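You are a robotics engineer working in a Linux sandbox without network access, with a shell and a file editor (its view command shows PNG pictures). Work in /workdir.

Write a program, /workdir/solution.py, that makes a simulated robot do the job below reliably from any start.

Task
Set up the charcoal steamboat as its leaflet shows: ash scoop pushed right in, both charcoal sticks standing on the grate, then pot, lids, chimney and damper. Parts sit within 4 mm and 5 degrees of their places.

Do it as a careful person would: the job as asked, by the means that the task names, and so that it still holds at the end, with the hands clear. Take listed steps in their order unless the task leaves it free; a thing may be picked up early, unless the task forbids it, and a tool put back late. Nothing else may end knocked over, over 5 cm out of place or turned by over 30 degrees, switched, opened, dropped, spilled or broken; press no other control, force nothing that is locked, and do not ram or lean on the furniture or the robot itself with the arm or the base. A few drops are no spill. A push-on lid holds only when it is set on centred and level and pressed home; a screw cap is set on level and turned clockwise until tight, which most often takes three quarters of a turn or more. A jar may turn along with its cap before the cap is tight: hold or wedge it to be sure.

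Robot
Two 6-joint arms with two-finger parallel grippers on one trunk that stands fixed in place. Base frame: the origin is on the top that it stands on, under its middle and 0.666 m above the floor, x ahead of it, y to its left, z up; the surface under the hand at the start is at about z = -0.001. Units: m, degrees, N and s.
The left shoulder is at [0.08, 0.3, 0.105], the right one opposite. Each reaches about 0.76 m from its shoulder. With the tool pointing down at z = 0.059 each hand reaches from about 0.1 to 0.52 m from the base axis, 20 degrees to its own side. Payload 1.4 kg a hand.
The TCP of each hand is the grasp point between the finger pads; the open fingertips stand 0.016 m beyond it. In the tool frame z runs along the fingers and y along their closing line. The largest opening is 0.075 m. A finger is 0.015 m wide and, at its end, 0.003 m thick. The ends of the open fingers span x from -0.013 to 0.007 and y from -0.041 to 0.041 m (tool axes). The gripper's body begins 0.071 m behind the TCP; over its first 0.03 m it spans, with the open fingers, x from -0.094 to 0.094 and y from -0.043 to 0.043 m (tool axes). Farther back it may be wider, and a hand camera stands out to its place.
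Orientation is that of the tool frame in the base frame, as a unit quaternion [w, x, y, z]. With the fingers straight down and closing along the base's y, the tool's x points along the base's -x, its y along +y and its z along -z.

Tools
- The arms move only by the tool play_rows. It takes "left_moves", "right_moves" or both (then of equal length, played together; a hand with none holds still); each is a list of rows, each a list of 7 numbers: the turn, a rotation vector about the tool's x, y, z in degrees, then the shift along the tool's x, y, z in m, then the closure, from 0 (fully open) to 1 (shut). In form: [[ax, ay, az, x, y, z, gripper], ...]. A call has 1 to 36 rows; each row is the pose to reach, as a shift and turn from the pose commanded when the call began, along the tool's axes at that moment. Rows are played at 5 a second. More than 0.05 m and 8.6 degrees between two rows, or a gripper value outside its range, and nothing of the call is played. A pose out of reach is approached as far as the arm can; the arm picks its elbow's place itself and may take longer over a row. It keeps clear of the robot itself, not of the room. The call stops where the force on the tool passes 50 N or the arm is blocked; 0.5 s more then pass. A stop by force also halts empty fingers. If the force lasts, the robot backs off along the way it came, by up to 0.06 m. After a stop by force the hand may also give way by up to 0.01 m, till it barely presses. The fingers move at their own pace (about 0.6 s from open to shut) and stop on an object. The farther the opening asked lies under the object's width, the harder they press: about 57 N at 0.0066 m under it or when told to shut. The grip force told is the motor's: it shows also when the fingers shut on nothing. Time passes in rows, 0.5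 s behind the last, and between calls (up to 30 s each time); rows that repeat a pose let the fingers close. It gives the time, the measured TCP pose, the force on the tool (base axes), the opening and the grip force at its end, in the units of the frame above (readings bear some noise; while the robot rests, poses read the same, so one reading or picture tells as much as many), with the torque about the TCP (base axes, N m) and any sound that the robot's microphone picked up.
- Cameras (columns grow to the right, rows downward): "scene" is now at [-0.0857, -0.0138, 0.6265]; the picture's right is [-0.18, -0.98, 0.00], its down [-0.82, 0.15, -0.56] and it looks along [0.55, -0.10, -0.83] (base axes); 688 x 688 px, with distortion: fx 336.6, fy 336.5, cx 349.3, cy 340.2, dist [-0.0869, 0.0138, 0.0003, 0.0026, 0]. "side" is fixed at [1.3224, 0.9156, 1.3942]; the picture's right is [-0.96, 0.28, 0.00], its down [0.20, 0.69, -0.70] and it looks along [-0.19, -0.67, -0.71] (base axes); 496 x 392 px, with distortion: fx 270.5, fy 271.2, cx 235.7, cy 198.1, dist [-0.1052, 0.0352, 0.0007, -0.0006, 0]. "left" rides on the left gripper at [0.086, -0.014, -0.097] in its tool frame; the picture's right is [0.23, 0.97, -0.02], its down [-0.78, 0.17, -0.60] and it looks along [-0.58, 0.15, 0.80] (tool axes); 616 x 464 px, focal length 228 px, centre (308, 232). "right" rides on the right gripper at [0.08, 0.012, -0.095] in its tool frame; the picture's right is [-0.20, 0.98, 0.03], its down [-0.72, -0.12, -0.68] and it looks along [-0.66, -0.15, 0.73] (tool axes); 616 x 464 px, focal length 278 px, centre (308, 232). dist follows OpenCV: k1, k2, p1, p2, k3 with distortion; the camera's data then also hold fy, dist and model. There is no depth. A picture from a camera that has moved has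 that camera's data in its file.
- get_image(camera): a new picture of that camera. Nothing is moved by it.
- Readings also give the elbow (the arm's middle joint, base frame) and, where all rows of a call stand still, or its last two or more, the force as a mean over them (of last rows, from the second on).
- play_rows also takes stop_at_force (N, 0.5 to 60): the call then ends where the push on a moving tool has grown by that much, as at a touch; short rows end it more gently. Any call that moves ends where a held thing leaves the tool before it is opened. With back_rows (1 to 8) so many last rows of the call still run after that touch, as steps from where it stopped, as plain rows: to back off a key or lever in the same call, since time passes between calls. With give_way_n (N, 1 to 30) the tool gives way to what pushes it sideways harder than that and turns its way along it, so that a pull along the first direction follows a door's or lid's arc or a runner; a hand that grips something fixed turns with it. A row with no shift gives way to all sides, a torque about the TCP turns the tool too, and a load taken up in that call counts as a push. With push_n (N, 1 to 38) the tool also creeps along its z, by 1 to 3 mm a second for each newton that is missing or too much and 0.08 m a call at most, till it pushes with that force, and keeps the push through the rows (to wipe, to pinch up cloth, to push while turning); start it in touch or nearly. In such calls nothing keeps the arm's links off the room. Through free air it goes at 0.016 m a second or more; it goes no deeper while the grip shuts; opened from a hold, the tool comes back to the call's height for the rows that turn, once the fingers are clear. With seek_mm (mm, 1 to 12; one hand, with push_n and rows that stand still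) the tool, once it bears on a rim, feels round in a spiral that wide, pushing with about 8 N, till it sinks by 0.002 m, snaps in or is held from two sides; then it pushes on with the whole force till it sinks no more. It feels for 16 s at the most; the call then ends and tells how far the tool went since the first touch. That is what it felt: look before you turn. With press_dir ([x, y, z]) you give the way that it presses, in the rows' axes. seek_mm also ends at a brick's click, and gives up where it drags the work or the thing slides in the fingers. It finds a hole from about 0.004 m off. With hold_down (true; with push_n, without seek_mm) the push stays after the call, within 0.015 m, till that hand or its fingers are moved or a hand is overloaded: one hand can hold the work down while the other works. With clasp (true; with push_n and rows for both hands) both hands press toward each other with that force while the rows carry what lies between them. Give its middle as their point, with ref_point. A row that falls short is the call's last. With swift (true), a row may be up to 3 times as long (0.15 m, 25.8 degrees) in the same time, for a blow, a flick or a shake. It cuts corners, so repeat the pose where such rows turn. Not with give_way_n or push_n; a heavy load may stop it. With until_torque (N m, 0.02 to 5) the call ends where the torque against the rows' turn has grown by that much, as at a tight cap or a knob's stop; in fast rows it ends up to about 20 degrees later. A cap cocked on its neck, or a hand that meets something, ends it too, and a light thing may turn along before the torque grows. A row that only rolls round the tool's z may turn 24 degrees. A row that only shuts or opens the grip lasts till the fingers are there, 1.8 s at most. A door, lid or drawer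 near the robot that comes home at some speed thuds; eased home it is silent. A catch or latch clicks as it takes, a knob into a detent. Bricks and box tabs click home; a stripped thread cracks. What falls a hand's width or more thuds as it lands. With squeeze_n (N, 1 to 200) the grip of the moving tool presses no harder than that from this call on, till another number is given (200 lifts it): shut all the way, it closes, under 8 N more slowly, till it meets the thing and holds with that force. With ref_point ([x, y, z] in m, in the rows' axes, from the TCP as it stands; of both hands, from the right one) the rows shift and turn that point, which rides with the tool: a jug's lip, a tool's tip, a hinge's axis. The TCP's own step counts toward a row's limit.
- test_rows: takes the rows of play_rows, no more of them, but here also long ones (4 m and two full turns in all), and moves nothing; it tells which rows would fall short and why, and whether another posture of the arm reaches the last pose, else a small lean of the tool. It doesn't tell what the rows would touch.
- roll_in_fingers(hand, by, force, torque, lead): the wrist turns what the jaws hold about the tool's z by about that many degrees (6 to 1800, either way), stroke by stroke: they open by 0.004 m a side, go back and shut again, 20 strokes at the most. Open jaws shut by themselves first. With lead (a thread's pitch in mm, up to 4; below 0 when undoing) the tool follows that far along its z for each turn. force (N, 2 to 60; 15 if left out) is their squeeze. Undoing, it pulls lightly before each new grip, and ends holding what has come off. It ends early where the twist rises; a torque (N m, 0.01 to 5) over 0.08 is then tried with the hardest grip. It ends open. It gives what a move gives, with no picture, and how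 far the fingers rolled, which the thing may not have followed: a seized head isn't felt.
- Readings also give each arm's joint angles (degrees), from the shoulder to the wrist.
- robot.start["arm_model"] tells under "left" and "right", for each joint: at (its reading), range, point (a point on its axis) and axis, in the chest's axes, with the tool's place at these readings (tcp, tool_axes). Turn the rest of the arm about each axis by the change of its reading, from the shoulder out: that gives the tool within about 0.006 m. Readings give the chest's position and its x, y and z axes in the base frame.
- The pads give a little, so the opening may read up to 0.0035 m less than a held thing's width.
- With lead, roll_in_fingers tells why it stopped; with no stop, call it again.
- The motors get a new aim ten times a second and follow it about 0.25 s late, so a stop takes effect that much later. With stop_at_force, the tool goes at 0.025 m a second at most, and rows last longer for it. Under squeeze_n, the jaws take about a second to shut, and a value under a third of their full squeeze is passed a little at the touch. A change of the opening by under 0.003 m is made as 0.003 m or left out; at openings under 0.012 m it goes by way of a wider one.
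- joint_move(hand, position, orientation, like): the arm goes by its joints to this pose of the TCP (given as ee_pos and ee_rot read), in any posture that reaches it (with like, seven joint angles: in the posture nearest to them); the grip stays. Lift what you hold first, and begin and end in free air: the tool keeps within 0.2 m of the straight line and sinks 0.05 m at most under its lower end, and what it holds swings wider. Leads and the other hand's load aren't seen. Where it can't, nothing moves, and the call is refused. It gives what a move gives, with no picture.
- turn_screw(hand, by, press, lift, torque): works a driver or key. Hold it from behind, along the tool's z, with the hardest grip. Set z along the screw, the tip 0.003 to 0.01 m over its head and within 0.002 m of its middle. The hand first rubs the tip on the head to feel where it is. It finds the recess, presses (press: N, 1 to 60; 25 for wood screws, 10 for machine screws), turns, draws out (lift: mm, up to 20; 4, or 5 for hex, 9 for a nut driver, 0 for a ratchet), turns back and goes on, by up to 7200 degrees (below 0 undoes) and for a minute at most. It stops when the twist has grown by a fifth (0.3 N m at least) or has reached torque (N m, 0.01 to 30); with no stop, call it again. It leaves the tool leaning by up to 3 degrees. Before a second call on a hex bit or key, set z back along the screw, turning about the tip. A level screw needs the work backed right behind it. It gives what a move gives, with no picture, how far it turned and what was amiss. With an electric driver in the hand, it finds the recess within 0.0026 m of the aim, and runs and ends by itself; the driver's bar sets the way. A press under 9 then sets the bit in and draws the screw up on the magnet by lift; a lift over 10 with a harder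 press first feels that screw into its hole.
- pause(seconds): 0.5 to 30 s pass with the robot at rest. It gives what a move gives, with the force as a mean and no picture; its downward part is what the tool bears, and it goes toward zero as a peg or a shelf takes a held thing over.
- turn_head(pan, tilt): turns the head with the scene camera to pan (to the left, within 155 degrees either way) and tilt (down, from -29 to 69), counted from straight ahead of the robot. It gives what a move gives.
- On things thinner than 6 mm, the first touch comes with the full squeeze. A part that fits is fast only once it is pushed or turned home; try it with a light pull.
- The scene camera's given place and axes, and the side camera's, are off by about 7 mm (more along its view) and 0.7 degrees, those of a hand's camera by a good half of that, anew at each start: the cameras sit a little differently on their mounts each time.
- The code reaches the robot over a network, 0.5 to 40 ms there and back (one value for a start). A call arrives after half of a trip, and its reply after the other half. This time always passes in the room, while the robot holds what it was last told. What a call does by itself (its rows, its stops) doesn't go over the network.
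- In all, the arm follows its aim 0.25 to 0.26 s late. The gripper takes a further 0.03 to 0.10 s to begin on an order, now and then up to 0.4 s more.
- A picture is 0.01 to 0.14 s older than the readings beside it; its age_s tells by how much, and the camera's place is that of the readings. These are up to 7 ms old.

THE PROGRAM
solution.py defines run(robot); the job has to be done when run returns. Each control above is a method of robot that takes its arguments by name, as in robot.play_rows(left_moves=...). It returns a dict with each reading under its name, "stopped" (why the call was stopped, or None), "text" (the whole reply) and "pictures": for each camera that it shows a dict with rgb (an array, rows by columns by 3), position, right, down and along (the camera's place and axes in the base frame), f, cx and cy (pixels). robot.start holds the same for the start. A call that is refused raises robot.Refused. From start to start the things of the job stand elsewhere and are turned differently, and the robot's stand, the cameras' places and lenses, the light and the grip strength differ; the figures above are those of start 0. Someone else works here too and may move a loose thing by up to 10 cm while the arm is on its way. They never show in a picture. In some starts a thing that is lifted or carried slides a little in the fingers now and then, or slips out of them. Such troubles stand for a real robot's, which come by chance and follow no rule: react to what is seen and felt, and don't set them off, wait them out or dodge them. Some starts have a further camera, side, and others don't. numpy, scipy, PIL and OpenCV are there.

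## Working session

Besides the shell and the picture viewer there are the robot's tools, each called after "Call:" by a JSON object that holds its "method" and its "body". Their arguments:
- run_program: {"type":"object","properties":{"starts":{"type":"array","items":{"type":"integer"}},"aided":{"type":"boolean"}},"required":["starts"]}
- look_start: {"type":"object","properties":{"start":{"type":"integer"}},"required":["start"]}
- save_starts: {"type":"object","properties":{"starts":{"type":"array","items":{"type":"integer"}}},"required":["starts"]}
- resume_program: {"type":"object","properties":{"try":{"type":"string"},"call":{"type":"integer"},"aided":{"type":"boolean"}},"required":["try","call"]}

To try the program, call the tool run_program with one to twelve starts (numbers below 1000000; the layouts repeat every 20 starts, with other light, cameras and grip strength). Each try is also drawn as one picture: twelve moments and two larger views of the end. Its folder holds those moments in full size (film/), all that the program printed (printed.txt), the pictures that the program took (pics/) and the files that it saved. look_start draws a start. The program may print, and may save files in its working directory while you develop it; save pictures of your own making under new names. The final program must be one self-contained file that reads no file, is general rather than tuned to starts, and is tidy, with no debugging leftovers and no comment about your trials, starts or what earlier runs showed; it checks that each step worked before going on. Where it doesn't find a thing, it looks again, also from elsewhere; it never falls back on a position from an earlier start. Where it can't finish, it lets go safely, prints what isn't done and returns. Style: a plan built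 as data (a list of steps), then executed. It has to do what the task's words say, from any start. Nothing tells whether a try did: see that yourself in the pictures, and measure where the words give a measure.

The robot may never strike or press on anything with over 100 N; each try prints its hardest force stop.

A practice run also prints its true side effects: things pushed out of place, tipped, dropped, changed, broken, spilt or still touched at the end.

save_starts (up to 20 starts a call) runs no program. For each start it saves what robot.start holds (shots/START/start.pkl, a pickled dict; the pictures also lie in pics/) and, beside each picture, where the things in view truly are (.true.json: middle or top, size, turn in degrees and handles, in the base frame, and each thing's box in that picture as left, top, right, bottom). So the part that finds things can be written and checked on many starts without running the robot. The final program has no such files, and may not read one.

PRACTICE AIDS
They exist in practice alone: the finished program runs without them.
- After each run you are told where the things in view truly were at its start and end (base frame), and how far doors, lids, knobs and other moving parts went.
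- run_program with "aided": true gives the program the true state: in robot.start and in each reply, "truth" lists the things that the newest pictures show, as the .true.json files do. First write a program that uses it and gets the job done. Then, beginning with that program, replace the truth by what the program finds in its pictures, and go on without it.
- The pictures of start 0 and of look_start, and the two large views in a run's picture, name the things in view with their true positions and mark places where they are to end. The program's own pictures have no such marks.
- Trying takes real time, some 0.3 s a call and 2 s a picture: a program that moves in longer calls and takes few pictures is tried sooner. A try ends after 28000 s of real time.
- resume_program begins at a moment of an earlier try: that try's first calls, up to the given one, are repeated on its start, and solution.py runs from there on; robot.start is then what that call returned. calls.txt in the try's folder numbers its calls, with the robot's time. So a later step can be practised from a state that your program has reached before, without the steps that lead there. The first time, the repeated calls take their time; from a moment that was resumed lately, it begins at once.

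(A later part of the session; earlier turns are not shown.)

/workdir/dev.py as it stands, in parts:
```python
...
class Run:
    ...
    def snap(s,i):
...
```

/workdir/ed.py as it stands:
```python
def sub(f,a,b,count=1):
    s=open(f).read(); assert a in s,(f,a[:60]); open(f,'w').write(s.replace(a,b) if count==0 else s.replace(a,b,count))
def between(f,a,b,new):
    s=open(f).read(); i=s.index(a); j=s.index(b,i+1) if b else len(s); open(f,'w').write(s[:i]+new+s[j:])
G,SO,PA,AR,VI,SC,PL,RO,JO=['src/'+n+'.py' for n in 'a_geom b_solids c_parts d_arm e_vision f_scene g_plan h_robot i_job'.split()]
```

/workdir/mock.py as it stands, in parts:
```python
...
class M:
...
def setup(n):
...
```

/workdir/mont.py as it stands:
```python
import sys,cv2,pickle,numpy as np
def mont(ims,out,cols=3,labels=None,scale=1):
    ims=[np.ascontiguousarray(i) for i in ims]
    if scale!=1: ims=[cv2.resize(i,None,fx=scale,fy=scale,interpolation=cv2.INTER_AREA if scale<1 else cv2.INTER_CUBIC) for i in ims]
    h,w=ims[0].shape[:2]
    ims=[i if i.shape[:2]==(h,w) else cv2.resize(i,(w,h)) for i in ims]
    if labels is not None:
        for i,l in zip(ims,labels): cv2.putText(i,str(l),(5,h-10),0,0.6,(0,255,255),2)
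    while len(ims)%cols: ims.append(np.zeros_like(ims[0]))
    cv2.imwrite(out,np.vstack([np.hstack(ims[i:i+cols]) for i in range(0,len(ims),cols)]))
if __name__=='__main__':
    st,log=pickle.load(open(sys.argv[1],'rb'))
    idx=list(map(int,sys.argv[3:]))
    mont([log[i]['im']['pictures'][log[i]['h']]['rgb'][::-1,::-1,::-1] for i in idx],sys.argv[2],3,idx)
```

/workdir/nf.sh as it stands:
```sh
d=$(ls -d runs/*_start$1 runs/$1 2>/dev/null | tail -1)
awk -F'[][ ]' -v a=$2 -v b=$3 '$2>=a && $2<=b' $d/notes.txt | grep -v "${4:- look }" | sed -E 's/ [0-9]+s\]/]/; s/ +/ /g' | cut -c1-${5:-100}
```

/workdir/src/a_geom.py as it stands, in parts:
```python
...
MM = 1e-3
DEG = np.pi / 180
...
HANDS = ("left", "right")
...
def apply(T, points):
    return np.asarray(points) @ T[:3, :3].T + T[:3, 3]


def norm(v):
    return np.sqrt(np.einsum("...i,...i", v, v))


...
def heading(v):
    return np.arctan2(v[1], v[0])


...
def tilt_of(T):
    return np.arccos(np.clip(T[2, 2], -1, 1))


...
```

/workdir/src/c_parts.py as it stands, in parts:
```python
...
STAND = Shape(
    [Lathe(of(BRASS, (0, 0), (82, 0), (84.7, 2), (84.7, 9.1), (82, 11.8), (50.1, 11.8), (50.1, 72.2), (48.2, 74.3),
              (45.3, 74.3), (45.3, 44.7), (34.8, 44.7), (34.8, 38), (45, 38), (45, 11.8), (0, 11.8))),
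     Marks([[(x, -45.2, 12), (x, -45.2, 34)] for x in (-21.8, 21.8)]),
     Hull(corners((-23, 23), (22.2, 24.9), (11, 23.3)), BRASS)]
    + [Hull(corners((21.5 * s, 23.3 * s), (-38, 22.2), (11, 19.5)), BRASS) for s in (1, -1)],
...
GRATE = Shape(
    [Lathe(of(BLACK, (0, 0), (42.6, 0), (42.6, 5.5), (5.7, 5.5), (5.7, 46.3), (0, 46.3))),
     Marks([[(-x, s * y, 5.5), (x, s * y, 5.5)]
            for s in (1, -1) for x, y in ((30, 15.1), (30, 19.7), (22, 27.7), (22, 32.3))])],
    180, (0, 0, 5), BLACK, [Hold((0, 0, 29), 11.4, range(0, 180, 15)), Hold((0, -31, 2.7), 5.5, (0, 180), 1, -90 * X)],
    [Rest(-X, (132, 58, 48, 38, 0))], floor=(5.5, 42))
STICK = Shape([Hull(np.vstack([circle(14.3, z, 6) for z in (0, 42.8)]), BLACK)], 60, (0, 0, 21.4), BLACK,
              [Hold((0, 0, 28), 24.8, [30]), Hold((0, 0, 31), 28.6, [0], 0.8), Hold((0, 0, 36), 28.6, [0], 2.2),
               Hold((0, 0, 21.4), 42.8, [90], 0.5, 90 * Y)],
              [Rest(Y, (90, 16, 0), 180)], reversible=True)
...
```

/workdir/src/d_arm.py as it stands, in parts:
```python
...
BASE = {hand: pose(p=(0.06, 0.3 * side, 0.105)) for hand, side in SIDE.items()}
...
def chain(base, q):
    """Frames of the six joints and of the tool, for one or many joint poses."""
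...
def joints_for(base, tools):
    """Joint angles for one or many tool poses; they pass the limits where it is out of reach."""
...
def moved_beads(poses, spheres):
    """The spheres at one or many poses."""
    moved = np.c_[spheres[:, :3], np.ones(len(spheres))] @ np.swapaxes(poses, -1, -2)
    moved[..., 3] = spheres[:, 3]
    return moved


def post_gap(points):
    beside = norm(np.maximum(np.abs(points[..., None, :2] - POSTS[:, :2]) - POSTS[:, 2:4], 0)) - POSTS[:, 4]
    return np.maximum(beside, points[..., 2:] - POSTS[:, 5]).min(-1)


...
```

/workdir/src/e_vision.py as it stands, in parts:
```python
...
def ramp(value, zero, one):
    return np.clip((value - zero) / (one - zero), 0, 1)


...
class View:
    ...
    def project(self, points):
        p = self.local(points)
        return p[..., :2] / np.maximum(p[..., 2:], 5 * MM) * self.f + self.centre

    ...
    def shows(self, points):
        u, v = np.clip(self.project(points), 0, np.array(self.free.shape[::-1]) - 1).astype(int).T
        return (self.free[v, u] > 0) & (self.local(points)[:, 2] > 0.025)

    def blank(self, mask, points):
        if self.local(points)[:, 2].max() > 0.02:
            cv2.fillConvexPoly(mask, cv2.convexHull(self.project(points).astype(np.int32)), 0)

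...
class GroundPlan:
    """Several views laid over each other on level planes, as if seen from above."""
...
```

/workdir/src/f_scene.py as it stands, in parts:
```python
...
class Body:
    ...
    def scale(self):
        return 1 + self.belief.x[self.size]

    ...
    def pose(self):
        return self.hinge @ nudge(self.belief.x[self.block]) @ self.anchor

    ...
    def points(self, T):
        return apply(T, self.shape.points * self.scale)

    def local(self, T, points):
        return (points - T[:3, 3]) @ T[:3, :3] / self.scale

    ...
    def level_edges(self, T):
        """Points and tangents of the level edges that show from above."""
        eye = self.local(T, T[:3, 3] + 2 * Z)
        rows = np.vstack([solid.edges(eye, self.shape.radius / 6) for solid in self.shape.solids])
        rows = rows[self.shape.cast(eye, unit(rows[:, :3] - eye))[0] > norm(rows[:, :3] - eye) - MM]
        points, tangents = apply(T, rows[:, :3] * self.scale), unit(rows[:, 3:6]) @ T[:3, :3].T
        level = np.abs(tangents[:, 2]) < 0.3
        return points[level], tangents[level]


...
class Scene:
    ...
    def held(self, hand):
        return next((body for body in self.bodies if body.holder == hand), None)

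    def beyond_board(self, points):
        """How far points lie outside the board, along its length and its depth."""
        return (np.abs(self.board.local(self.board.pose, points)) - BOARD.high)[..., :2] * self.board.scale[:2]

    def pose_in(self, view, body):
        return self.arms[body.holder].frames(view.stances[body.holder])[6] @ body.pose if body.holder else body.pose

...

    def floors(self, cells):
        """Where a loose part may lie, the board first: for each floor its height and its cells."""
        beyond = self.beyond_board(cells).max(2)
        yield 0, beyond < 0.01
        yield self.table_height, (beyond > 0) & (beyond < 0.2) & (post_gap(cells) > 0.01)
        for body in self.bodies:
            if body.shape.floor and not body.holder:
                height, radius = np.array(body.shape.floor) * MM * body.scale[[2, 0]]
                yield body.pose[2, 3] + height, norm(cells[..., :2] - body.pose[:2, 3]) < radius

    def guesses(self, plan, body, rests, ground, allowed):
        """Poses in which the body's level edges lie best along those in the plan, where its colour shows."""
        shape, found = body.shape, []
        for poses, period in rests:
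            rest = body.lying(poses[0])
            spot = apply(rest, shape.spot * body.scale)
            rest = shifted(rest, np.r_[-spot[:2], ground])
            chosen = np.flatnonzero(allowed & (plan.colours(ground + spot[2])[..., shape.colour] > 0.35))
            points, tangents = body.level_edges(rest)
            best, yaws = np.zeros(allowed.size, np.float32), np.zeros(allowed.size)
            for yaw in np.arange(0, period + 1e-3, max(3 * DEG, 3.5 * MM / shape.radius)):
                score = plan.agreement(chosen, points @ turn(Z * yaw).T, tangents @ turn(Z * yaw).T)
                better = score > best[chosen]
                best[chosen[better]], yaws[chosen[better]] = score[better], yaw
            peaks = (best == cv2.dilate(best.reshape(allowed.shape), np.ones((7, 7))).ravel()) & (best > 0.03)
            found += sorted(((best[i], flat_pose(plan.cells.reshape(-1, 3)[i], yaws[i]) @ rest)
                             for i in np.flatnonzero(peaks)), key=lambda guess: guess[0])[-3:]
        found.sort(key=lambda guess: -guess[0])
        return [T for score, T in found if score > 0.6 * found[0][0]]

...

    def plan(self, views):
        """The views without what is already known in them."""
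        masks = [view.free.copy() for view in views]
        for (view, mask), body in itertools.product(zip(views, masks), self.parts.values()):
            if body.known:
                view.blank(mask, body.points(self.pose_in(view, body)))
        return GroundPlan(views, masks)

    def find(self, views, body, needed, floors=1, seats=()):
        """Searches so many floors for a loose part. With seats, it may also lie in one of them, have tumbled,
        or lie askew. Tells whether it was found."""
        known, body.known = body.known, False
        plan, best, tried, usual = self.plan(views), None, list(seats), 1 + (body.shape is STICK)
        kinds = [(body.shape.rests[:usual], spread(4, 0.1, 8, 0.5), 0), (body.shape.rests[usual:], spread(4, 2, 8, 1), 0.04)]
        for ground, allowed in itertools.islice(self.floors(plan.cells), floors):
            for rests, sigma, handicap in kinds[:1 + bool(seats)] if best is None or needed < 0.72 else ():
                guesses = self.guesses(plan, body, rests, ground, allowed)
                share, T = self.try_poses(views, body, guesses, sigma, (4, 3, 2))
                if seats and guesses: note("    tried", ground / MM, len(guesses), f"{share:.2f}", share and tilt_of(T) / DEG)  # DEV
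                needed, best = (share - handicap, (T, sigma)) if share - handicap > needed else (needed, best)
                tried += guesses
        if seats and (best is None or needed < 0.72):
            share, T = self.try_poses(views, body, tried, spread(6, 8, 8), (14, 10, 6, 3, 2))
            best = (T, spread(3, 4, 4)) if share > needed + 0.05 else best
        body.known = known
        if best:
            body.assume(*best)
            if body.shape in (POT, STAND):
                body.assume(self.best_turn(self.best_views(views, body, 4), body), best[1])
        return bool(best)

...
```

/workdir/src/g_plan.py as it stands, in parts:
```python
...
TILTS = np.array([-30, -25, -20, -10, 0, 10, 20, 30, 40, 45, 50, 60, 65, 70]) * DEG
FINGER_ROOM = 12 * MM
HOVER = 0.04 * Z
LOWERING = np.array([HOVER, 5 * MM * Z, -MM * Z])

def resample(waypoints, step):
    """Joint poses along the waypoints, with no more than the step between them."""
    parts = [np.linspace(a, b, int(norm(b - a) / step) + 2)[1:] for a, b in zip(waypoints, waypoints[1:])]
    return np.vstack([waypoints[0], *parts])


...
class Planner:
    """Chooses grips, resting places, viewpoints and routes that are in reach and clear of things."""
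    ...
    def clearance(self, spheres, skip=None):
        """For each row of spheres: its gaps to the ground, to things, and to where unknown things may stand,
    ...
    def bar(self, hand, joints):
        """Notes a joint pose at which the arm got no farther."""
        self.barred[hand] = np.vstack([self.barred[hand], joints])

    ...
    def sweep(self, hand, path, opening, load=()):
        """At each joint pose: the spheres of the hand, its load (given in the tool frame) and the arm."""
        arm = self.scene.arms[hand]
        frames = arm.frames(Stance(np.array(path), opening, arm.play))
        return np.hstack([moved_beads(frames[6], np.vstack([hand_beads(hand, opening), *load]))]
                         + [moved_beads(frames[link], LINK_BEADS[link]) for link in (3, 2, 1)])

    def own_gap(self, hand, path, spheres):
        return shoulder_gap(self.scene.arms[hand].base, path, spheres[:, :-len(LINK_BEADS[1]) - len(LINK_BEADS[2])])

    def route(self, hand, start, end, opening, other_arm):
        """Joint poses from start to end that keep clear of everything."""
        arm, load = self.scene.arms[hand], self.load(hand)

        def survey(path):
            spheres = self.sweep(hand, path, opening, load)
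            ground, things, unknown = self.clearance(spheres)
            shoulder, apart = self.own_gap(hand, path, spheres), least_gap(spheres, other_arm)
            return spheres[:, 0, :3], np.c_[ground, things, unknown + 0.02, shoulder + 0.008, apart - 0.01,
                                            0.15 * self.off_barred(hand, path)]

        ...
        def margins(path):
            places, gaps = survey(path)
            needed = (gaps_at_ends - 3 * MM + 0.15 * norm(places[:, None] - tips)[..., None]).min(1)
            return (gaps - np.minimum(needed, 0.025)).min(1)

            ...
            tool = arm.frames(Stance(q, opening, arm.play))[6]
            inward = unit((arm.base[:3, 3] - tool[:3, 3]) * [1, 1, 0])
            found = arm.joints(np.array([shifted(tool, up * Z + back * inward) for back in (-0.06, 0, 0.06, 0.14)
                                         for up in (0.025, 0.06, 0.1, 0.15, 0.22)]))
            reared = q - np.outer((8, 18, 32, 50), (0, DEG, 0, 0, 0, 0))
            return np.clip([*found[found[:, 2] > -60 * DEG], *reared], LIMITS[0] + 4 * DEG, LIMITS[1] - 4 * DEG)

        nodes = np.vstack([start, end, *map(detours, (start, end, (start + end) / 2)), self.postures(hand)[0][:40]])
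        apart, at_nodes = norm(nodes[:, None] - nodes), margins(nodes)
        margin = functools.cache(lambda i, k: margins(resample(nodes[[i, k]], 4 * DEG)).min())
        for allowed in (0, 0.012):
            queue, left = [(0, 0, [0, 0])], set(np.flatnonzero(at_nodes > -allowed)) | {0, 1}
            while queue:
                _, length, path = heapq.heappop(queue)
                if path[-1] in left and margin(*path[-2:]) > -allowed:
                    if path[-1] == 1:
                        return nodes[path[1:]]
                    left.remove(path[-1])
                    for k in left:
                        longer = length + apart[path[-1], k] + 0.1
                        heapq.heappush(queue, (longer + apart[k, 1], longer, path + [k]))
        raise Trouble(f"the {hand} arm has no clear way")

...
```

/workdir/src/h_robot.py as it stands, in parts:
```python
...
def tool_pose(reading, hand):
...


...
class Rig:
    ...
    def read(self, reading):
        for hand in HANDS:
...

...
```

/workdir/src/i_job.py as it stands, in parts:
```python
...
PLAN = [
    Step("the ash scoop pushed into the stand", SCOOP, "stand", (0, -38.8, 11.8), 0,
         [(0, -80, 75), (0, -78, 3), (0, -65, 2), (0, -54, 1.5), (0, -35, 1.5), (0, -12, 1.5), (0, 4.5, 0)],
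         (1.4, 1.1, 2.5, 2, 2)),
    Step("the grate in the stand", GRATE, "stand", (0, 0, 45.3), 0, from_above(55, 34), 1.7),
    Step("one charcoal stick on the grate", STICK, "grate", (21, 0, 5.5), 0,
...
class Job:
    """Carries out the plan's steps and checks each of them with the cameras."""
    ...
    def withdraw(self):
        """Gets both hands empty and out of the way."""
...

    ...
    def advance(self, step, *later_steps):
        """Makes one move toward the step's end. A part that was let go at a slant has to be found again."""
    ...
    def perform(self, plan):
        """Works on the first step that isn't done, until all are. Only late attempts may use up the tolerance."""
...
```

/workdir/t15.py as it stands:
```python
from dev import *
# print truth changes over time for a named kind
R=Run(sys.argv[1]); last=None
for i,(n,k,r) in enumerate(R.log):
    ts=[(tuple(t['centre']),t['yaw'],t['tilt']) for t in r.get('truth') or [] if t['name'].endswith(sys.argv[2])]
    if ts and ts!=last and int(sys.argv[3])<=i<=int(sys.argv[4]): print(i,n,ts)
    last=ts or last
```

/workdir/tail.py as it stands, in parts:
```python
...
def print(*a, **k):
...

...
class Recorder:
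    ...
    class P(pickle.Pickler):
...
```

```bash
cd /workdir && sh nf.sh 016_start38 122 208 " look " 120; python t15.py 016_start38 stick 135 182 | cut -c1-130; sh nf.sh 016_start35 149 203 "glide\| look " 120
```

```text
[122] SITS? grate [-1.1 0.2 -0.5] 0.4
[122] MOVE first stick left cost 2.6 to [289.3 -28.1 44.8] tilt -20.0 width 22.5
[127] glide left [-0.3 0.2 -8.9] left [0.3 0.1 0.7] 0.2
[128] glide left [ 0.3 0.1 -29.3] left [-0.3 -0.5 -0.4] 0.2
[130] opening 22.1 for 22.5
[131] glide left [ 0. 0. 40.] left [-0.2 1. 0.9] 0.1
[137] glide left [ 0.7 -2.8 1.3] left [ 0.9 -1.9 1.4] 0.7
[138] glide left [ 0.9 -1.9 -23. ] left [ 1.1 -0.4 -0.3] 0.4
[140] line up [-0.4 0.9 0.1] 0.5
[141] glide left [ 0.4 -0.7 -19.3] left [ 1.6 3.4 -6.4] 1.7
[143] line up [-2.1 -4.5 7.2] 1.8
[143] RETREAT
[144] glide left [ 1.5 4.4 12.2] left [-0.6 1.7 1.2] 0.6
[145] glide left [-1.1 3.1 24.2] left [-0.8 1.2 -0.5] 0.4
[148] glide left [ 0.3 -0.7 -22.4] left [ 0.5 -0.6 0. ] 0.5
[150] regained first stick 0.7 0.8 [-0. 0.1 0.1 0. 0.1 -0. ]
[150] line up [-0.1 1. 0.3] 0.5
[152] glide left [ 0.4 -0.9 -19.5] left [ 1.4 1.3 -7.1] 1.5
[154] line up [-1.4 -1.7 8.3] 1.6
[154] RETREAT
[155] glide left [ 0.8 1.8 11.3] left [-0.4 0.7 3.1] 0.3
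[156] glide left [-0.3 0.7 25.5] left [-0.5 0.9 0.5] 0.4
[159] glide left [ 0. -0.3 -20.5] left [ 0.5 -0.9 2. ] 0.4
[161] line up [-1.3 0.3 -2. ] 0.3
[163] glide left [ 1.4 -0.2 -17.2] left [ 1.8 3. -6.4] 1.6
[165] line up [-1.3 -3.7 7.5] 1.7
[165] RETREAT
[166] glide left [-0.4 3.2 9.9] left [-1.1 -0.3 2.6] 0.3
[167] glide left [ 0.3 -0.2 25.1] left [-0.1 0.6 1.1] 0.2
[167] TROUBLE the first stick doesn't go home
[168] glide left [ 0. 0. 40.] left [ 0. 0.5 -0.5] 0.2
[172] glide left [ -0.6 -1.4 -32.1] left [-0.6 -0.6 0.1] 0.5
[174] line up [ 1.3 0.7 -0.1] 0.5
[175] glide left [-1.2 -0.5 -5.9] left [ 0.2 1.6 -1.7] 0.7
[177] sits? first stick [-0.5 -2. 0.5] 0.9
[179] glide left [ 0. 0. 40.] left [ 0.2 -0. 0.9] 0.2
[183] MOVE first stick left cost 2.2 to [289.3 -29. 45. ] tilt 30.0 width 26.0
[188] glide left [-0.7 0.3 -9.1] left [0.7 0.1 0.4] 0.5
[189] glide left [ 0.7 0.1 -29.6] left [ 0.4 -0.7 -0.4] 0.4
[191] opening 25.3 for 26.0
[192] glide left [ 0. 0. 40.] left [-0.6 0.5 -0.1] 0.2
[197] glide left [ -1.7 -1.2 -23.3] left [-0.4 -0.3 -0.6] 0.3
[199] line up [0.9 0.8 0.5] 0.5
[200] glide left [ -0.9 -0.6 -19.7] left [ 0.2 -0.8 -1.1] 0.2
[202] line up [0.6 1.4 1.3] 0.2
[203] glide left [-0.5 -1.3 -6.9] left [-0.7 0.1 -1.3] 0.5
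[205] sits? first stick [1.4 0.3 0.3] 0.5
[207] glide left [ 0. 0. 47.9] left [-1.1 -0.2 0.9] 0.2
137 play_rows [((0.127, 0.246, 0.01), 92.0, 90), ((0.284, -0.029, 0.095), -147.0, 1)]
140 play_rows [((0.127, 0.246, 0.01), 92.0, 90), ((0.282, -0.034, 0.083), -147.0, 2)]
143 play_rows [((0.127, 0.246, 0.01), 92.0, 90), ((0.285, -0.031, 0.093), -147.0, 0)]
144 play_rows [((0.127, 0.246, 0.01), 92.0, 90), ((0.284, -0.029, 0.117), -147.0, 1)]
147 play_rows [((0.127, 0.246, 0.01), 92.0, 90), ((0.284, -0.029, 0.095), -147.0, 1)]
150 play_rows [((0.127, 0.246, 0.01), 92.0, 90), ((0.284, -0.03, 0.084), -147.0, 1)]
151 play_rows [((0.127, 0.246, 0.01), 92.0, 90), ((0.283, -0.032, 0.084), -147.0, 2)]
154 play_rows [((0.127, 0.246, 0.01), 92.0, 90), ((0.284, -0.03, 0.09), -147.0, 1)]
155 play_rows [((0.127, 0.246, 0.01), 92.0, 90), ((0.285, -0.03, 0.115), -147.0, 1)]
158 play_rows [((0.127, 0.246, 0.01), 92.0, 90), ((0.283, -0.03, 0.093), -147.0, 1)]
161 play_rows [((0.127, 0.246, 0.01), 92.0, 90), ((0.283, -0.031, 0.084), -147.0, 0)]
162 play_rows [((0.127, 0.246, 0.01), 92.0, 90), ((0.284, -0.034, 0.083), -146.0, 2)]
165 play_rows [((0.127, 0.246, 0.01), 92.0, 90), ((0.285, -0.03, 0.089), -146.0, 0)]
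166 play_rows [((0.127, 0.246, 0.01), 92.0, 90), ((0.286, -0.03, 0.113), -147.0, 1)]
167 play_rows [((0.127, 0.246, 0.01), 92.0, 90), ((0.286, -0.031, 0.154), -147.0, 1)]
168 play_rows [((0.127, 0.246, 0.01), 92.0, 90), ((0.201, 0.182, 0.064), -120.0, 0)]
171 play_rows [((0.127, 0.246, 0.01), 92.0, 90), ((0.202, 0.181, 0.031), -120.0, 1)]
174 play_rows [((0.127, 0.246, 0.01), 92.0, 90), ((0.2, 0.178, 0.027), -120.0, 1)]
177 play_rows [((0.127, 0.246, 0.01), 92.0, 90), ((0.2, 0.178, 0.027), -121.0, 0)]
[149] SITS? first stick [ 0.4 -0.3 0.3] 0.5
[149] MOVE second stick left cost 1.6 to [356.5 61.7 51.2] tilt 20.0 width 30.8
[152] SUSPECT second stick 0.0 100 True
[152] TROUBLE the second stick isn't where it was
[157] found second stick [136.7 370. 11.1] 5.8 0.0
[159] MOVE second stick left cost 4.3 to [356.1 61.7 51.2] tilt -20.0 width 26.7
[161] stopped None [1.3, -0.6, 1.5] ["row 12 (row 12: the arm would meet the robot's body; short by 0.007 m and 1.0 degr
[162] TROUBLE the left arm was stopped on its way
[164] MOVE second stick left cost 6.5 to [356.2 61.6 51.2] tilt 10.0 width 30.8
[166] stopped None [0.3, -0.6, 2.0] ["row 9 (row 9: the arm would meet the robot's body; short by 0.015 m and 1.0 degree
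[167] TROUBLE the left arm was stopped on its way
[169] MOVE second stick left cost 7.7 to [356.1 61.3 51.2] tilt -10.0 width 26.7
[177] opening 26.6 for 26.7
[184] stopped stopped in row 8 (left hand): the force on the tool changed by as much as was asked; the commanded pose no
[186] line up [-2. -9.3 13.6] 4.2
[186] RETREAT
[192] line up [-0.8 1.1 -2.8] 0.7
[196] line up [-0.5 -0. -0.2] 0.7
[199] sits? second stick [-0.3 0.2 1. ] 0.1
```

```bash
cd /workdir && cat t23.py | head -30; grep -n "TROUBLE\|MOVE\|DROP\|found" runs/017_start26/notes.txt | cut -c1-150 | tail -32
```

```text
from dev import *
import re
def tr(R,call,kind,near=None):
    out=None
    for n,k,r in R.log[max(0,call-4):call+1][::-1]+R.log[call:call+14]:
        ts=[t for t in r.get('truth') or [] if t['name'].endswith(kind)]
        if ts: return ' '.join(f"T({t['centre'][0]*1e3:.0f},{t['centre'][1]*1e3:.0f},{t['centre'][2]*1e3:.0f}|{t['yaw']:.0f},{t['tilt']:.0f})" for t in ts)
    return 'T?'
for a in sys.argv[1:]:
    R=Run(a); print('==',a); prev=None; rep=0; line=''
    for l in open(R.dir+'/notes.txt'):
        if not re.search('DROP|MOVE|TROUBLE|found|RETREAT',l): continue
        c=int(l[1:].split()[0]); t=re.sub(r'\s+',' ',re.sub(r'(\d)\.\d?',r'\1',l.split('] ',1)[1])).strip()
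        t=re.sub(r'^MOVE (.*) (l|r)\w+ cost (\w+) to .* tilt (\S+) width (\d+) slant (\d+) (\d+)',lambda m:f"M.{m[1].split()[-1][:3]}.{m[2]}/{m[3]}"+(f"({m[6]}>{m[7]})" if int(m[6])>4 else ''),t)
        t=re.sub(r'^TROUBLE the (first |second )?\w+ ','!',t)[:60]
        if t.startswith('!has left'): continue
        if t.startswith('!'): t=t[:16]
        if t.startswith('found'):
            m=re.match(r'found (.*) \[(.*)\] (\S+) (\S+)',t); t=f"F.{m[1].split()[-1][:3]}({m[2].strip()}|{m[3]},{m[4]}) "+tr(R,c-1,m[1].split()[-1])
        if t.startswith('DROP'): print(line[:520]); line=f'[{c}]'
        line+=' '+t
    print(line[:620])
79:[114 306s] MOVE first stick left cost 2.5 to [286.5 -66.1  52.4] tilt 20.0 width 27.8 slant 0.0 0.0
89:[126 360s] DROP first stick 18 34 [233.8  95.5 190.4]
91:[127 360s] TROUBLE the first stick has left the fingers
96:[132 370s] found first stick [96.9 37.5  1.6] 66.8 90.0
97:[134 409s] MOVE second stick left cost 3.5 to [286.5 -65.9  52.2] tilt 65.0 width 27.8 slant 90.0 0.0
105:[144 450s] DROP second stick 9 30 [187.4 148.7  81.5]
107:[145 450s] TROUBLE the second stick has left the fingers
112:[150 461s] found second stick [143.5 101.2   1.8] 160.7 90.0
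113:[152 510s] MOVE second stick left cost 4.3 to [286.4 -66.   52. ] tilt 70.0 width 27.8 slant 90.0 0.0
120:[161 544s] TROUBLE the fingers don't get down to the second stick
121:[163 578s] MOVE second stick right cost 5.4 to [286.6 -65.8  52. ] tilt 70.0 width 27.8 slant 90.0 0.0
122:[163 582s] TROUBLE the left hand can't get a view
123:[163 622s] MOVE second stick right cost 5.4 to [286.6 -65.8  52. ] tilt 70.0 width 27.8 slant 90.0 0.0
124:[163 626s] TROUBLE the left hand can't get a view
125:[163 653s] MOVE second stick right cost 5.4 to [286.6 -65.8  52. ] tilt 70.0 width 27.8 slant 90.0 0.0
126:[163 655s] TROUBLE the left hand can't get a view
127:[163 681s] MOVE second stick right cost 5.4 to [286.6 -65.8  52. ] tilt 70.0 width 27.8 slant 90.0 0.0
128:[163 683s] TROUBLE the left hand can't get a view
129:[163 723s] MOVE second stick right cost 5.4 to [286.6 -65.8  52. ] tilt 70.0 width 27.8 slant 90.0 0.0
130:[163 727s] TROUBLE the left hand can't get a view
131:[163 755s] MOVE second stick right cost 5.4 to [286.6 -65.8  52. ] tilt 70.0 width 27.8 slant 90.0 0.0
132:[163 758s] TROUBLE the left hand can't get a view
133:[163 784s] MOVE second stick right cost 5.4 to [286.6 -65.8  52. ] tilt 70.0 width 27.8 slant 90.0 0.0
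134:[163 786s] TROUBLE the left hand can't get a view
135:[163 819s] MOVE second stick right cost 5.4 to [286.6 -65.8  52. ] tilt 70.0 width 27.8 slant 90.0 0.0
136:[163 823s] TROUBLE the left hand can't get a view
137:[163 854s] MOVE second stick right cost 5.4 to [286.6 -65.8  52. ] tilt 70.0 width 27.8 slant 90.0 0.0
138:[163 856s] TROUBLE the left hand can't get a view
139:[163 881s] MOVE second stick right cost 5.4 to [286.6 -65.8  52. ] tilt 70.0 width 27.8 slant 90.0 0.0
140:[163 883s] TROUBLE the left hand can't get a view
141:[163 910s] MOVE second stick right cost 5.4 to [286.6 -65.8  52. ] tilt 70.0 width 27.8 slant 90.0 0.0
142:[163 912s] TROUBLE the left hand can't get a view
```

```bash
cd /workdir && sh nf.sh 017_start26 152 163 " look " 250 | head -12; cat rt.py; cat > t25.py <<'E'
from dev import *
R=Run('017_start26'); sc,views=R.snap(len(R.snaps)-1); r=[l for l in R.log if l[0]=='play_rows'][-1][2]
q={h:joints_for(BASE[h],tool_pose(r,h)) for h in HANDS}; P=Planner(sc)
for h in HANDS:
    sp=P.sweep(h,[q[h]],r[h+'_opening']); print(h,q[h]/DEG,tool_pose(r,h)[:3,3],np.array(P.clearance(sp)).ravel()/MM,P.own_gap(h,q[h][None],sp)/MM)
print([l[2]['text'][:400] for l in R.log[157:163] if l[0]=='play_rows' and 'reach' in l[2]['text']])
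E
python t25.py
```

```text
[152] MOVE second stick left cost 4.3 to [286.4 -66. 52. ] tilt 70.0 width 27.8 slant 90.0 0.0
[157] glide left [ -0.8 -1.3 -11.5] left [-0.5 0. -2.4] 0.9
[158] stopped None [-1.5, 0.5, 2.2] ["row 4 (row 4: the arm would meet the robot's body; short by 0.004 m and 0.0 degrees)"]
[158] glide left [ -0.5 0. -32.4] left [ -1. 1. -21.] 1.2
[161] glide left [ 0.3 0.8 40. ] left [1.3 0.5 2.1] 0.3
[161] TROUBLE the fingers don't get down to the second stick
[163] MOVE second stick right cost 5.4 to [286.6 -65.8 52. ] tilt 70.0 width 27.8 slant 90.0 0.0
[163] TROUBLE the left hand can't get a view
[163] MOVE second stick right cost 5.4 to [286.6 -65.8 52. ] tilt 70.0 width 27.8 slant 90.0 0.0
[163] TROUBLE the left hand can't get a view
[163] MOVE second stick right cost 5.4 to [286.6 -65.8 52. ] tilt 70.0 width 27.8 slant 90.0 0.0
[163] TROUBLE the left hand can't get a view
from dev import *
R=Run(sys.argv[1])
for i in map(int,sys.argv[2:]):
    n,k,r=R.log[i-1]
    h='left' if 'left_moves' in k else 'right'
    t=[l for l in r['text'].splitlines() if not l.split(':')[0] in r and l.strip()]
    print(i,n,len(k.get(h+'_moves',[])),'t',r.get('clock'),'F',r.get(h+'_ft_force'),'q',r.get(h+'_joint angles'),' | '.join(t)[:330])
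left [ 14.01 -24.05  14.   -20.36   1.28   0.29] [0.28 0.36 0.22] [114.17  64.6  -41.17] [94.8]
right [-14.84 -24.55  14.72 -20.29   0.31   0.01] [ 0.28 -0.36  0.22] [112.68  62.82  18.98] [91.21]
['clock: 357.8\nleft_ee_pos: [0.1355, 0.1137, 0.0397]\nleft_ee_rot: [0.023, 0.973, -0.154, 0.168]\nleft_ft_force: [-1.5, 0.5, 2.2]\nleft_moment: [0.02, 0.0, 0.05]\nleft_opening: 0.0409\nleft_gripper_force: 0.0\nleft_joint angles: [96.1, -22.4, 0.0, 147.9, 50.8, 109.1, -102.4]\nleft_elbow: [0.0691, 0.38, 0.3491]\nleft hand out of reach, approached as far as the arm can: row 4 (row 4: the arm would meet the ro']
```

```bash
cd /workdir && cat > mock3.py <<'E'
from mock import *
def fromrun(name,snap=-1):
    """a mock job in the state of a real run"""
    R=Run(name); snap%=len(R.snaps); sc,views=R.snap(snap); n=R.snaps[snap][1]
    rob=M(20+int(str(name).split('start')[-1])%20); job=Job(rob); rig=job.rig
    job.scene=rig.scene=rig.planner.scene=sc; job.stand=sc.parts['stand']
    r=[l for l in R.log[:n] if l[0]=='play_rows'][-1][2]; rig.read(r); rig.commanded=dict(rig.joints); rob.T={h:tool_pose(r,h) for h in HANDS}
    def note(*a):
        if a[0]=='MOVE': print(*[f'{x:.1f}' if isinstance(x,float) else x for x in a],flush=True); rob.w=a[10]*MM
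        if a[0]=='TROUBLE': print(*a)
    dev.note=note; dev.print=lambda *a:None; rig.look=lambda *h:[]; sc.confirm=lambda *a:True
    return job,R
E
cat > t25.py <<'E'
from mock3 import *
job,R=fromrun('017_start26'); rig=job.rig; job.withdraw()
vp=rig.planner.viewpoints; rt=rig.planner.route
def v2(*a):
    l=list(vp(*a)); print('viewpoints',len(l)); return l
def r2(*a):
    print('route',a[0],a[1]/DEG,a[2]/DEG); r=rt(*a); print(' ok',len(r)); return r
rig.planner.viewpoints=v2; rig.planner.route=r2
rig.planner.bar('left',joints_for(BASE['left'],tool_pose(R.log[157][2],'left')))
job.advance(*PLAN[2:])
E
python t25.py 2>&1 | tail -30
```

```text
MOVE second stick right cost 5.4 to [286.61 -65.85  52.02] tilt 70.0 width 27.8 slant 90.0 0.0
viewpoints 0
Traceback (most recent call last):
  File "/workdir/t25.py", line 10, in <module>
    job.advance(*PLAN[2:])
    ~~~~~~~~~~~^^^^^^^^^^^
  File "src/i_job.py", line 337, in advance
    self.fetch(move)
    ~~~~~~~~~~^^^^^^
  File "src/i_job.py", line 182, in fetch
    rig.face(other(hand), move.goal[:3, 3], 0.2, 35 * DEG, [(move.goal @ move.grip @ arm.mount)[:3, 3]], swept)
    ~~~~~~~~^^^^^^^^^^^^^^^^^^^^^^^^^^^^^^^^^^^^^^^^^^^^^^^^^^^^^^^^^^^^^^^^^^^^^^^^^^^^^^^^^^^^^^^^^^^^^^^^^^^
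  File "src/h_robot.py", line 172, in face
    raise Trouble(f"the {hand} hand can't get a view")
dev.Trouble: the left hand can't get a view
```

```bash
cd /workdir && grep -n "TROUBLE\|MOVE\|DROP\|found" runs/017_start25/notes.txt | cut -c1-150 | tail -4; python - <<'E'
from dev import *
for n,p in(('017_start25','damper'),('017_start29','grate'),('017_start22','stick')):
    R=Run(n); print(n,len(R.snaps),[i for i,s in enumerate(R.snaps) if s[0]==2][-8:]); 
    print([ [t for t in l[2].get('truth') or [] if t['name'].endswith(p)] for l in R.log if any(t['name'].endswith(p) for t in l[2].get('truth') or [])][-1])
E
```

```text
878:[971 3093s] TROUBLE the damper can't be taken where it seems to be
898:[983 3132s] found damper [593.7 283.3   5.7] -0.0 0.0
904:[989 3157s] MOVE damper left cost inf to [333.1  32.7 253.7] tilt -30.0 width 21.4 slant 0.0 0.0
905:[989 3157s] TROUBLE the damper can't be taken where it seems to be
017_start25 724 [647, 652, 661, 686, 691, 700, 709, 718]
[{'name': 'damper', 'centre': [0.595, 0.281, 0.013], 'size': [0.05, 0.05, 0.04], 'yaw': -72.0, 'tilt': 0, 'foot_top_z': [-0.007, 0.033]}]
017_start29 719 [607, 632, 637, 646, 671, 676, 685, 710]
[{'name': 'fire grate', 'centre': [0.197, -0.019, 0.028], 'size': [0.092, 0.092, 0.05], 'yaw': 29.0, 'tilt': 121, 'foot_top_z': [-0.038, 0.094]}]
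017_start22 582 [478, 503, 508, 517, 542, 547, 556, 581]
[{'name': 'charcoal stick', 'centre': [0.282, -0.045, 0.077], 'size': [0.025, 0.029, 0.04], 'yaw': -98.0, 'tilt': 0, 'foot_top_z': [0.057, 0.098]}, {'name': 'charcoal stick', 'centre': [0.259, -0.006, 0.077], 'size': [0.025, 0.029, 0.04], 'yaw': -163.0, 'tilt': 0, 'foot_top_z': [0.057, 0.098]}]
```

```bash
cd /workdir && python - <<'E'
from dev import *
ims=[];L=[]
for n,p,i,pt in(('017_start25','damper',718,(.595,.281,.013)),('017_start29','grate',710,(.197,-.019,.02)),('017_start22','stick',581,(.259,-.006,.07))):
    R=Run(n); sc,views=R.snap(i); pt=np.array([pt])
    vs=sorted([v for v in views if v.shows(pt)[0]],key=lambda v:norm(v.local(pt))[0])[:3]
    for v in vs:
        c=v.project(pt)[0]; z=2.5
        im=cv2.warpAffine(np.uint8(np.clip(v.image[:,:,::-1]/255,0,1)**.8*255),np.array([[z,0,200-z*c[0]],[0,z,200-z*c[1]]]),(400,400),flags=cv2.INTER_CUBIC)
        ims.append(im[::-1,::-1].copy()); L.append(n[-2:])
mont(ims,'v/a.png',3,L,1)
E
```

```text
(no output)
```

View /workdir/v/a.png

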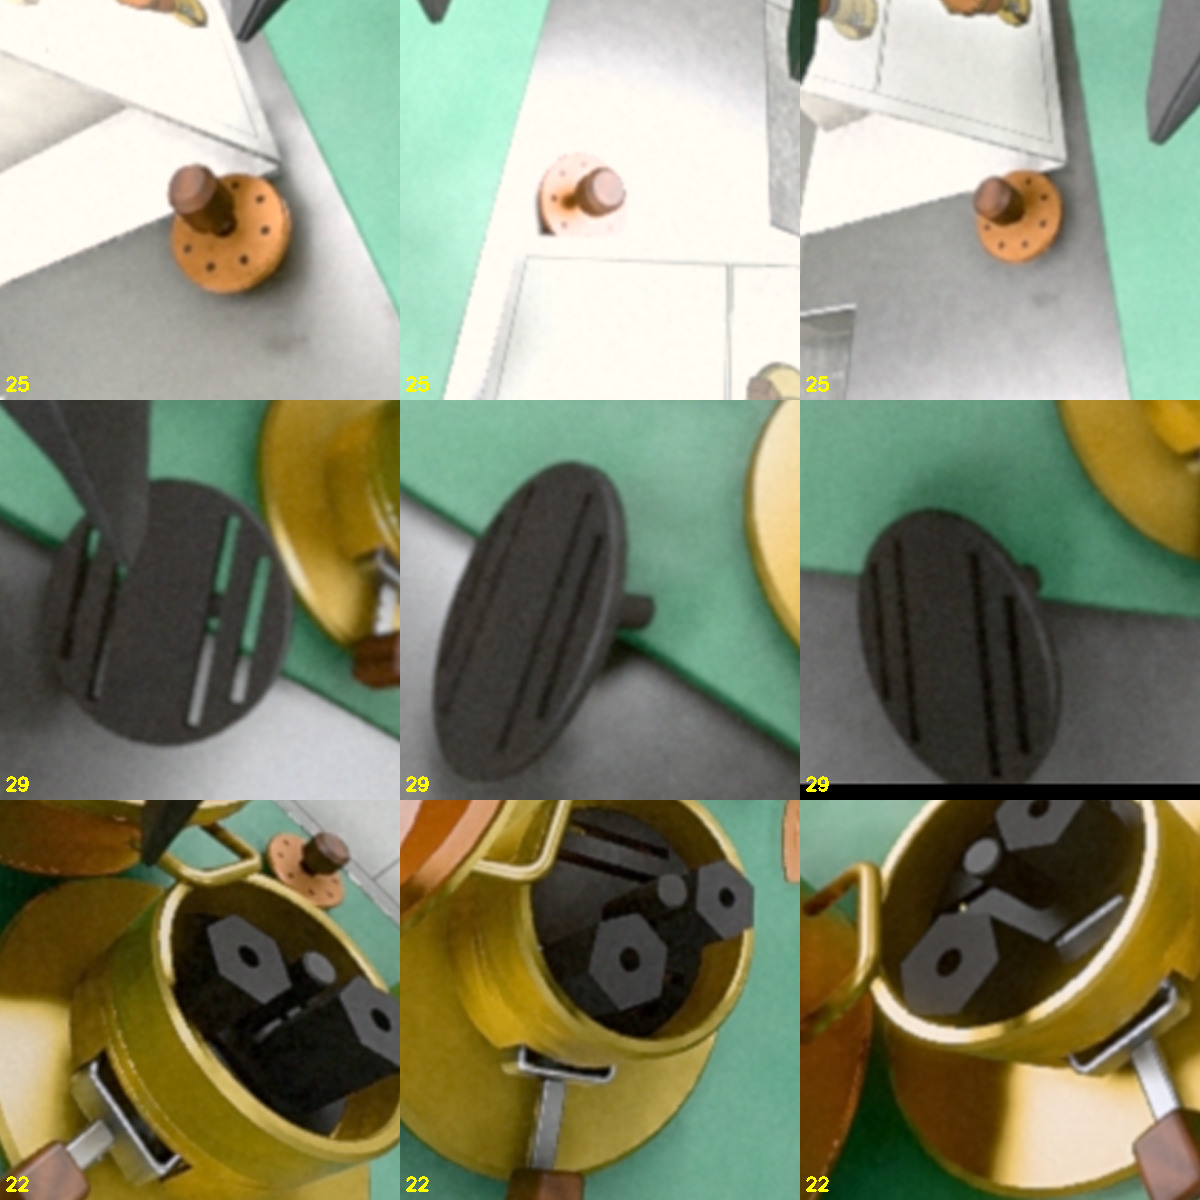

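```bash
cd /workdir && cat > t26.py <<'E'
import dev
from dev import *
for n,p,i,pt in(('017_start29','grate',710,(.197,-.019,.02)),('017_start22','stick',581,(.259,-.006,.07))):
    R=Run(n); sc,views=R.snap(i); b=sc.parts[R.snaps[i][4]]; print(n,b.name,len(views),[(x.name,(x.middle/MM).round()) for x in sc.bodies if x.shape in(STICK,GRATE,STAND)])
    tp=sc.try_poses
    def t2(v,b,poses,sigma,reaches):
        near=[T for T in poses if norm((apply(T,b.shape.middle)-pt)[:2])<.03]
        for T in near:
            s,U=tp(v,b,[T],sigma,reaches); print('   ',apply(T,b.shape.middle)/MM,f'{tilt_of(T)/DEG:.0f} {heading(T[:3,2])/DEG:.0f} -> {s:.2f}',U is not None and (apply(U,b.shape.middle)/MM,round(tilt_of(U)/DEG)))
        r=tp(v,b,poses,sigma,reaches); print(' tried',len(poses),r[0]); return r
    sc.try_poses=t2
    print(sc.find(views,b,.5,None,[np.eye(4)]))
E
python t26.py
```

```text
017_start29 grate 18 [('stand', array([ 321., -104.,   40.])), ('first stick', array([180., 196.,  23.])), ('second stick', array([124., 242.,   3.]))]
    [202.06 -13.93  23.15] 0 0 -> 0.29 (array([201.29, -13.23,  23.23]), 0)
 tried 3 0.2522042448210039
    [197.41 -38.02  22.11] 132 143 -> 0.12 (array([195.81, -39.5 ,  21.18]), 129)
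 tried 3 0.2671492728349861
 tried 3 0.181586318628162
 tried 3 0.1515574806997966
 tried 0 0
 tried 1 0.005356075257431394
 tried 0 0
 tried 0 0
 tried 2 0.0836413486598879
 tried 3 0.10637359563134785
 tried 3 0.27668685966785017
 tried 3 0.2385242543433804
    [202.06 -13.93  23.15] 0 0 -> 0.35 (array([194.34, -21.23,  30.64]), 22)
    [197.41 -38.02  22.11] 132 143 -> 0.13 (array([196.36, -40.16,  18.19]), 128)
 tried 25 0.45115706952890927
False
017_start22 second stick 18 [('stand', array([292., -25.,  35.])), ('grate', array([291., -24.,  64.])), ('first stick', array([290., -45.,  68.]))]
 tried 3 0.11671201334517765
 tried 0 0
 tried 4 0.33064456636933953
 tried 0 0
 tried 4 0.07727912487872517
 tried 0 0
 tried 0 0
 tried 0 0
 tried 3 0.10000154472101921
 tried 0 0
 tried 5 0.11546411672167525
 tried 0 0
 tried 0 0
 tried 0 0
 tried 20 0.3898285448663326
False
```

```bash
cd /workdir && cat > e1.py <<'E'
from ed import *
sub(SC,"level = np.abs(tangents[:, 2]) < 0.3","level = np.abs(tangents[:, 2]) < 0.7")
between(SC,"    def plan(self, views):","    def find(",'''    def plan(self, views, kept=()):
        """The views without the known parts in them, but for those to be kept."""
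        masks = [view.free.copy() for view in views]
        for (view, mask), body in itertools.product(zip(views, masks), self.parts.values()):
            if body.known and body not in kept:
                view.blank(mask, body.points(self.pose_in(view, body)))
        return GroundPlan(views, masks)

''')
between(SC,"    def floors(self, cells):","    def guesses(",'''    def floors(self, views, shape):
        """Where a loose part may lie, the board first: for each floor a plan that shows it, its height and its cells."""
        plan, cells = self.plan(views), GroundPlan.cells
        beyond = self.beyond_board(cells).max(2)
        yield plan, 0, beyond < 0.01
        yield plan, self.table_height, (beyond > 0) & (beyond < 0.2) & (post_gap(cells) > 0.01)
        bearers = [body for body in self.bodies if body.shape.floor and body.shape is not shape and not body.holder]
        plan = self.plan(views, bearers)
        for body in bearers:
            height, radius = np.array(body.shape.floor) * MM * body.scale[[2, 0]]
            yield plan, body.pose[2, 3] + height, norm(cells[..., :2] - body.pose[:2, 3]) < radius

''')
sub(SC,"plan, best, tried, usual = self.plan(views), None, list(seats)","best, tried, usual = None, list(seats)")
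sub(SC,"for ground, allowed in itertools.islice(self.floors(plan.cells), floors):","for plan, ground, allowed in itertools.islice(self.floors(views, body.shape), floors):")
E
python e1.py; python t26.py
```

```text
017_start29 grate 18 [('stand', array([ 321., -104.,   40.])), ('first stick', array([180., 196.,  23.])), ('second stick', array([124., 242.,   3.]))]
    [202.06 -13.93  23.15] 0 0 -> 0.29 (array([201.29, -13.23,  23.23]), 0)
 tried 3 0.2522042448210039
    [198.67 -18.03  22.11] 132 -49 -> 0.67 (array([193.38, -17.72,  17.58]), 124)
 tried 3 0.6678302489325697
 tried 3 0.181586318628162
    [193.32 -19.43  13.25] 132 -45 -> 0.76 (array([193.12, -17.75,  16.69]), 124)
 tried 3 0.7569409864160787
 tried 2 0.10795450688743521
 tried 0 0
 tried 0 0
 tried 0 0
 tried 1 0.12320217917863299
 tried 3 0.06745308771806997
 tried 3 0.24816883803308531
 tried 3 0.07078152073383802
    [202.06 -13.93  23.15] 0 0 -> 0.35 (array([194.34, -21.23,  30.64]), 22)
    [198.67 -18.03  22.11] 132 -49 -> 0.87 (array([192.18, -16.99,  18.75]), 121)
    [193.32 -19.43  13.25] 132 -45 -> 0.88 (array([192.23, -17.04,  19.01]), 121)
 tried 25 0.8412394974312507
True
017_start22 second stick 18 [('stand', array([292., -25.,  35.])), ('grate', array([291., -24.,  64.])), ('first stick', array([290., -45.,  68.]))]
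 tried 3 0.11671201334517765
 tried 0 0
 tried 4 0.33064456636933953
 tried 0 0
 tried 6 0.4482741541201136
 tried 0 0
 tried 1 0.03199614886209303
 tried 0 0
 tried 2 0.10453335009430141
 tried 0 0
 tried 5 0.02413258373024212
 tried 0 0
    [268.    -6.    68.98] 0 0 -> 0.78 (array([267.64,  -6.03,  69.33]), 0)
 tried 1 0.7821133312388266
 tried 0 0
True
```

```bash
cd /workdir && cat > e1.py <<'E'
from ed import *
sub(PL,'''        """Joint poses from start to end that keep clear of everything."""''','''        """Joint poses from start to end that keep clear of everything. A load is carried low."""''')
sub(PL,"        apart, at_nodes = norm(nodes[:, None] - nodes), margins(nodes)\n","""        apart, at_nodes = norm(nodes[:, None] - nodes), margins(nodes)
        tolls = 0.1 + TOLL * len(load) * ramp(survey(nodes)[0][:, 2], 0.08, 0.4) ** 2
""")
sub(PL,"longer = length + apart[path[-1], k] + 0.1","longer = length + apart[path[-1], k] + tolls[k]")
sub(PL,"FINGER_ROOM = 12 * MM\n","FINGER_ROOM = 12 * MM\nTOLL = 0\n")
E
python e1.py; cat > t27.py <<'E'
from mock import *
def one(n):
    job,rob,out=setup(n); P=job.planner; rt=P.route; o=[]
    def r2(h,*a):
        b=job.scene.held(h)
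        if b:
            s=b.name.split()[-1][:2]
            for t in(0,4,12):
                dev.TOLL=t; t0=time.time(); r=rt(h,*a); path=resample(r,3*DEG); z=moved_beads(chain(job.scene.arms[h].base,path)[6]@b.pose,b.spheres)[...,2].min(1)/MM
                s+=f' {z.mean():.0f}/{len(path)}'
            o.append(s+f' {time.time()-t0:.0f}s|')
        return rt(h,*a)
    P.route=r2; job.perform(PLAN); print(n,*o,flush=True)
Pool(2).map(one,[20,21,22,25],1)
E
python t27.py
```

```text
20 sc 100/58 93/55 98/58 2s| gr 81/19 81/19 81/19 0s| st 107/65 101/66 101/66 1s| st 66/56 66/56 66/56 0s| po 89/31 89/31 89/31 0s| li 138/68 136/70 136/70 2s| li 28/39 28/39 28/39 0s| li 163/40 136/40 136/40 2s| ch 163/35 134/44 134/44 2s| da 190/38 190/38 190/38 2s|
21 sc 137/54 105/58 105/58 2s| gr 89/27 89/27 89/31 0s| st 85/58 85/58 85/58 1s| st 83/41 83/41 83/41 0s| po 105/24 105/24 105/24 1s| li 171/56 154/58 148/62 1s| li 199/68 178/67 173/75 1s| ch 166/37 166/37 166/37 1s| da 241/48 241/48 241/48 4s|
22 sc 73/17 73/17 73/17 0s| gr 91/44 91/44 91/44 0s| st 96/48 91/49 91/49 0s| st 90/32 90/32 90/32 0s| po 115/33 95/36 97/37 0s| li 154/59 154/59 150/63 2s| li 140/45 140/45 140/45 1s| ch 168/52 130/58 130/58 2s| da 205/29 218/31 204/36 2s|
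25 sc 40/11 40/11 40/11 0s| sc 143/47 107/47 107/47 1s| gr 97/38 97/38 97/38 0s| st 114/40 114/40 127/47 0s| st 90/58 90/58 90/58 0s| po 112/24 112/24 112/24 1s| li 205/34 164/40 164/40 1s| li 180/45 171/49 171/49 2s| ch 221/35 239/40 239/40 3s| da 40/12 40/12 40/12 0s| da 243/46 250/71 250/71 6s|
```

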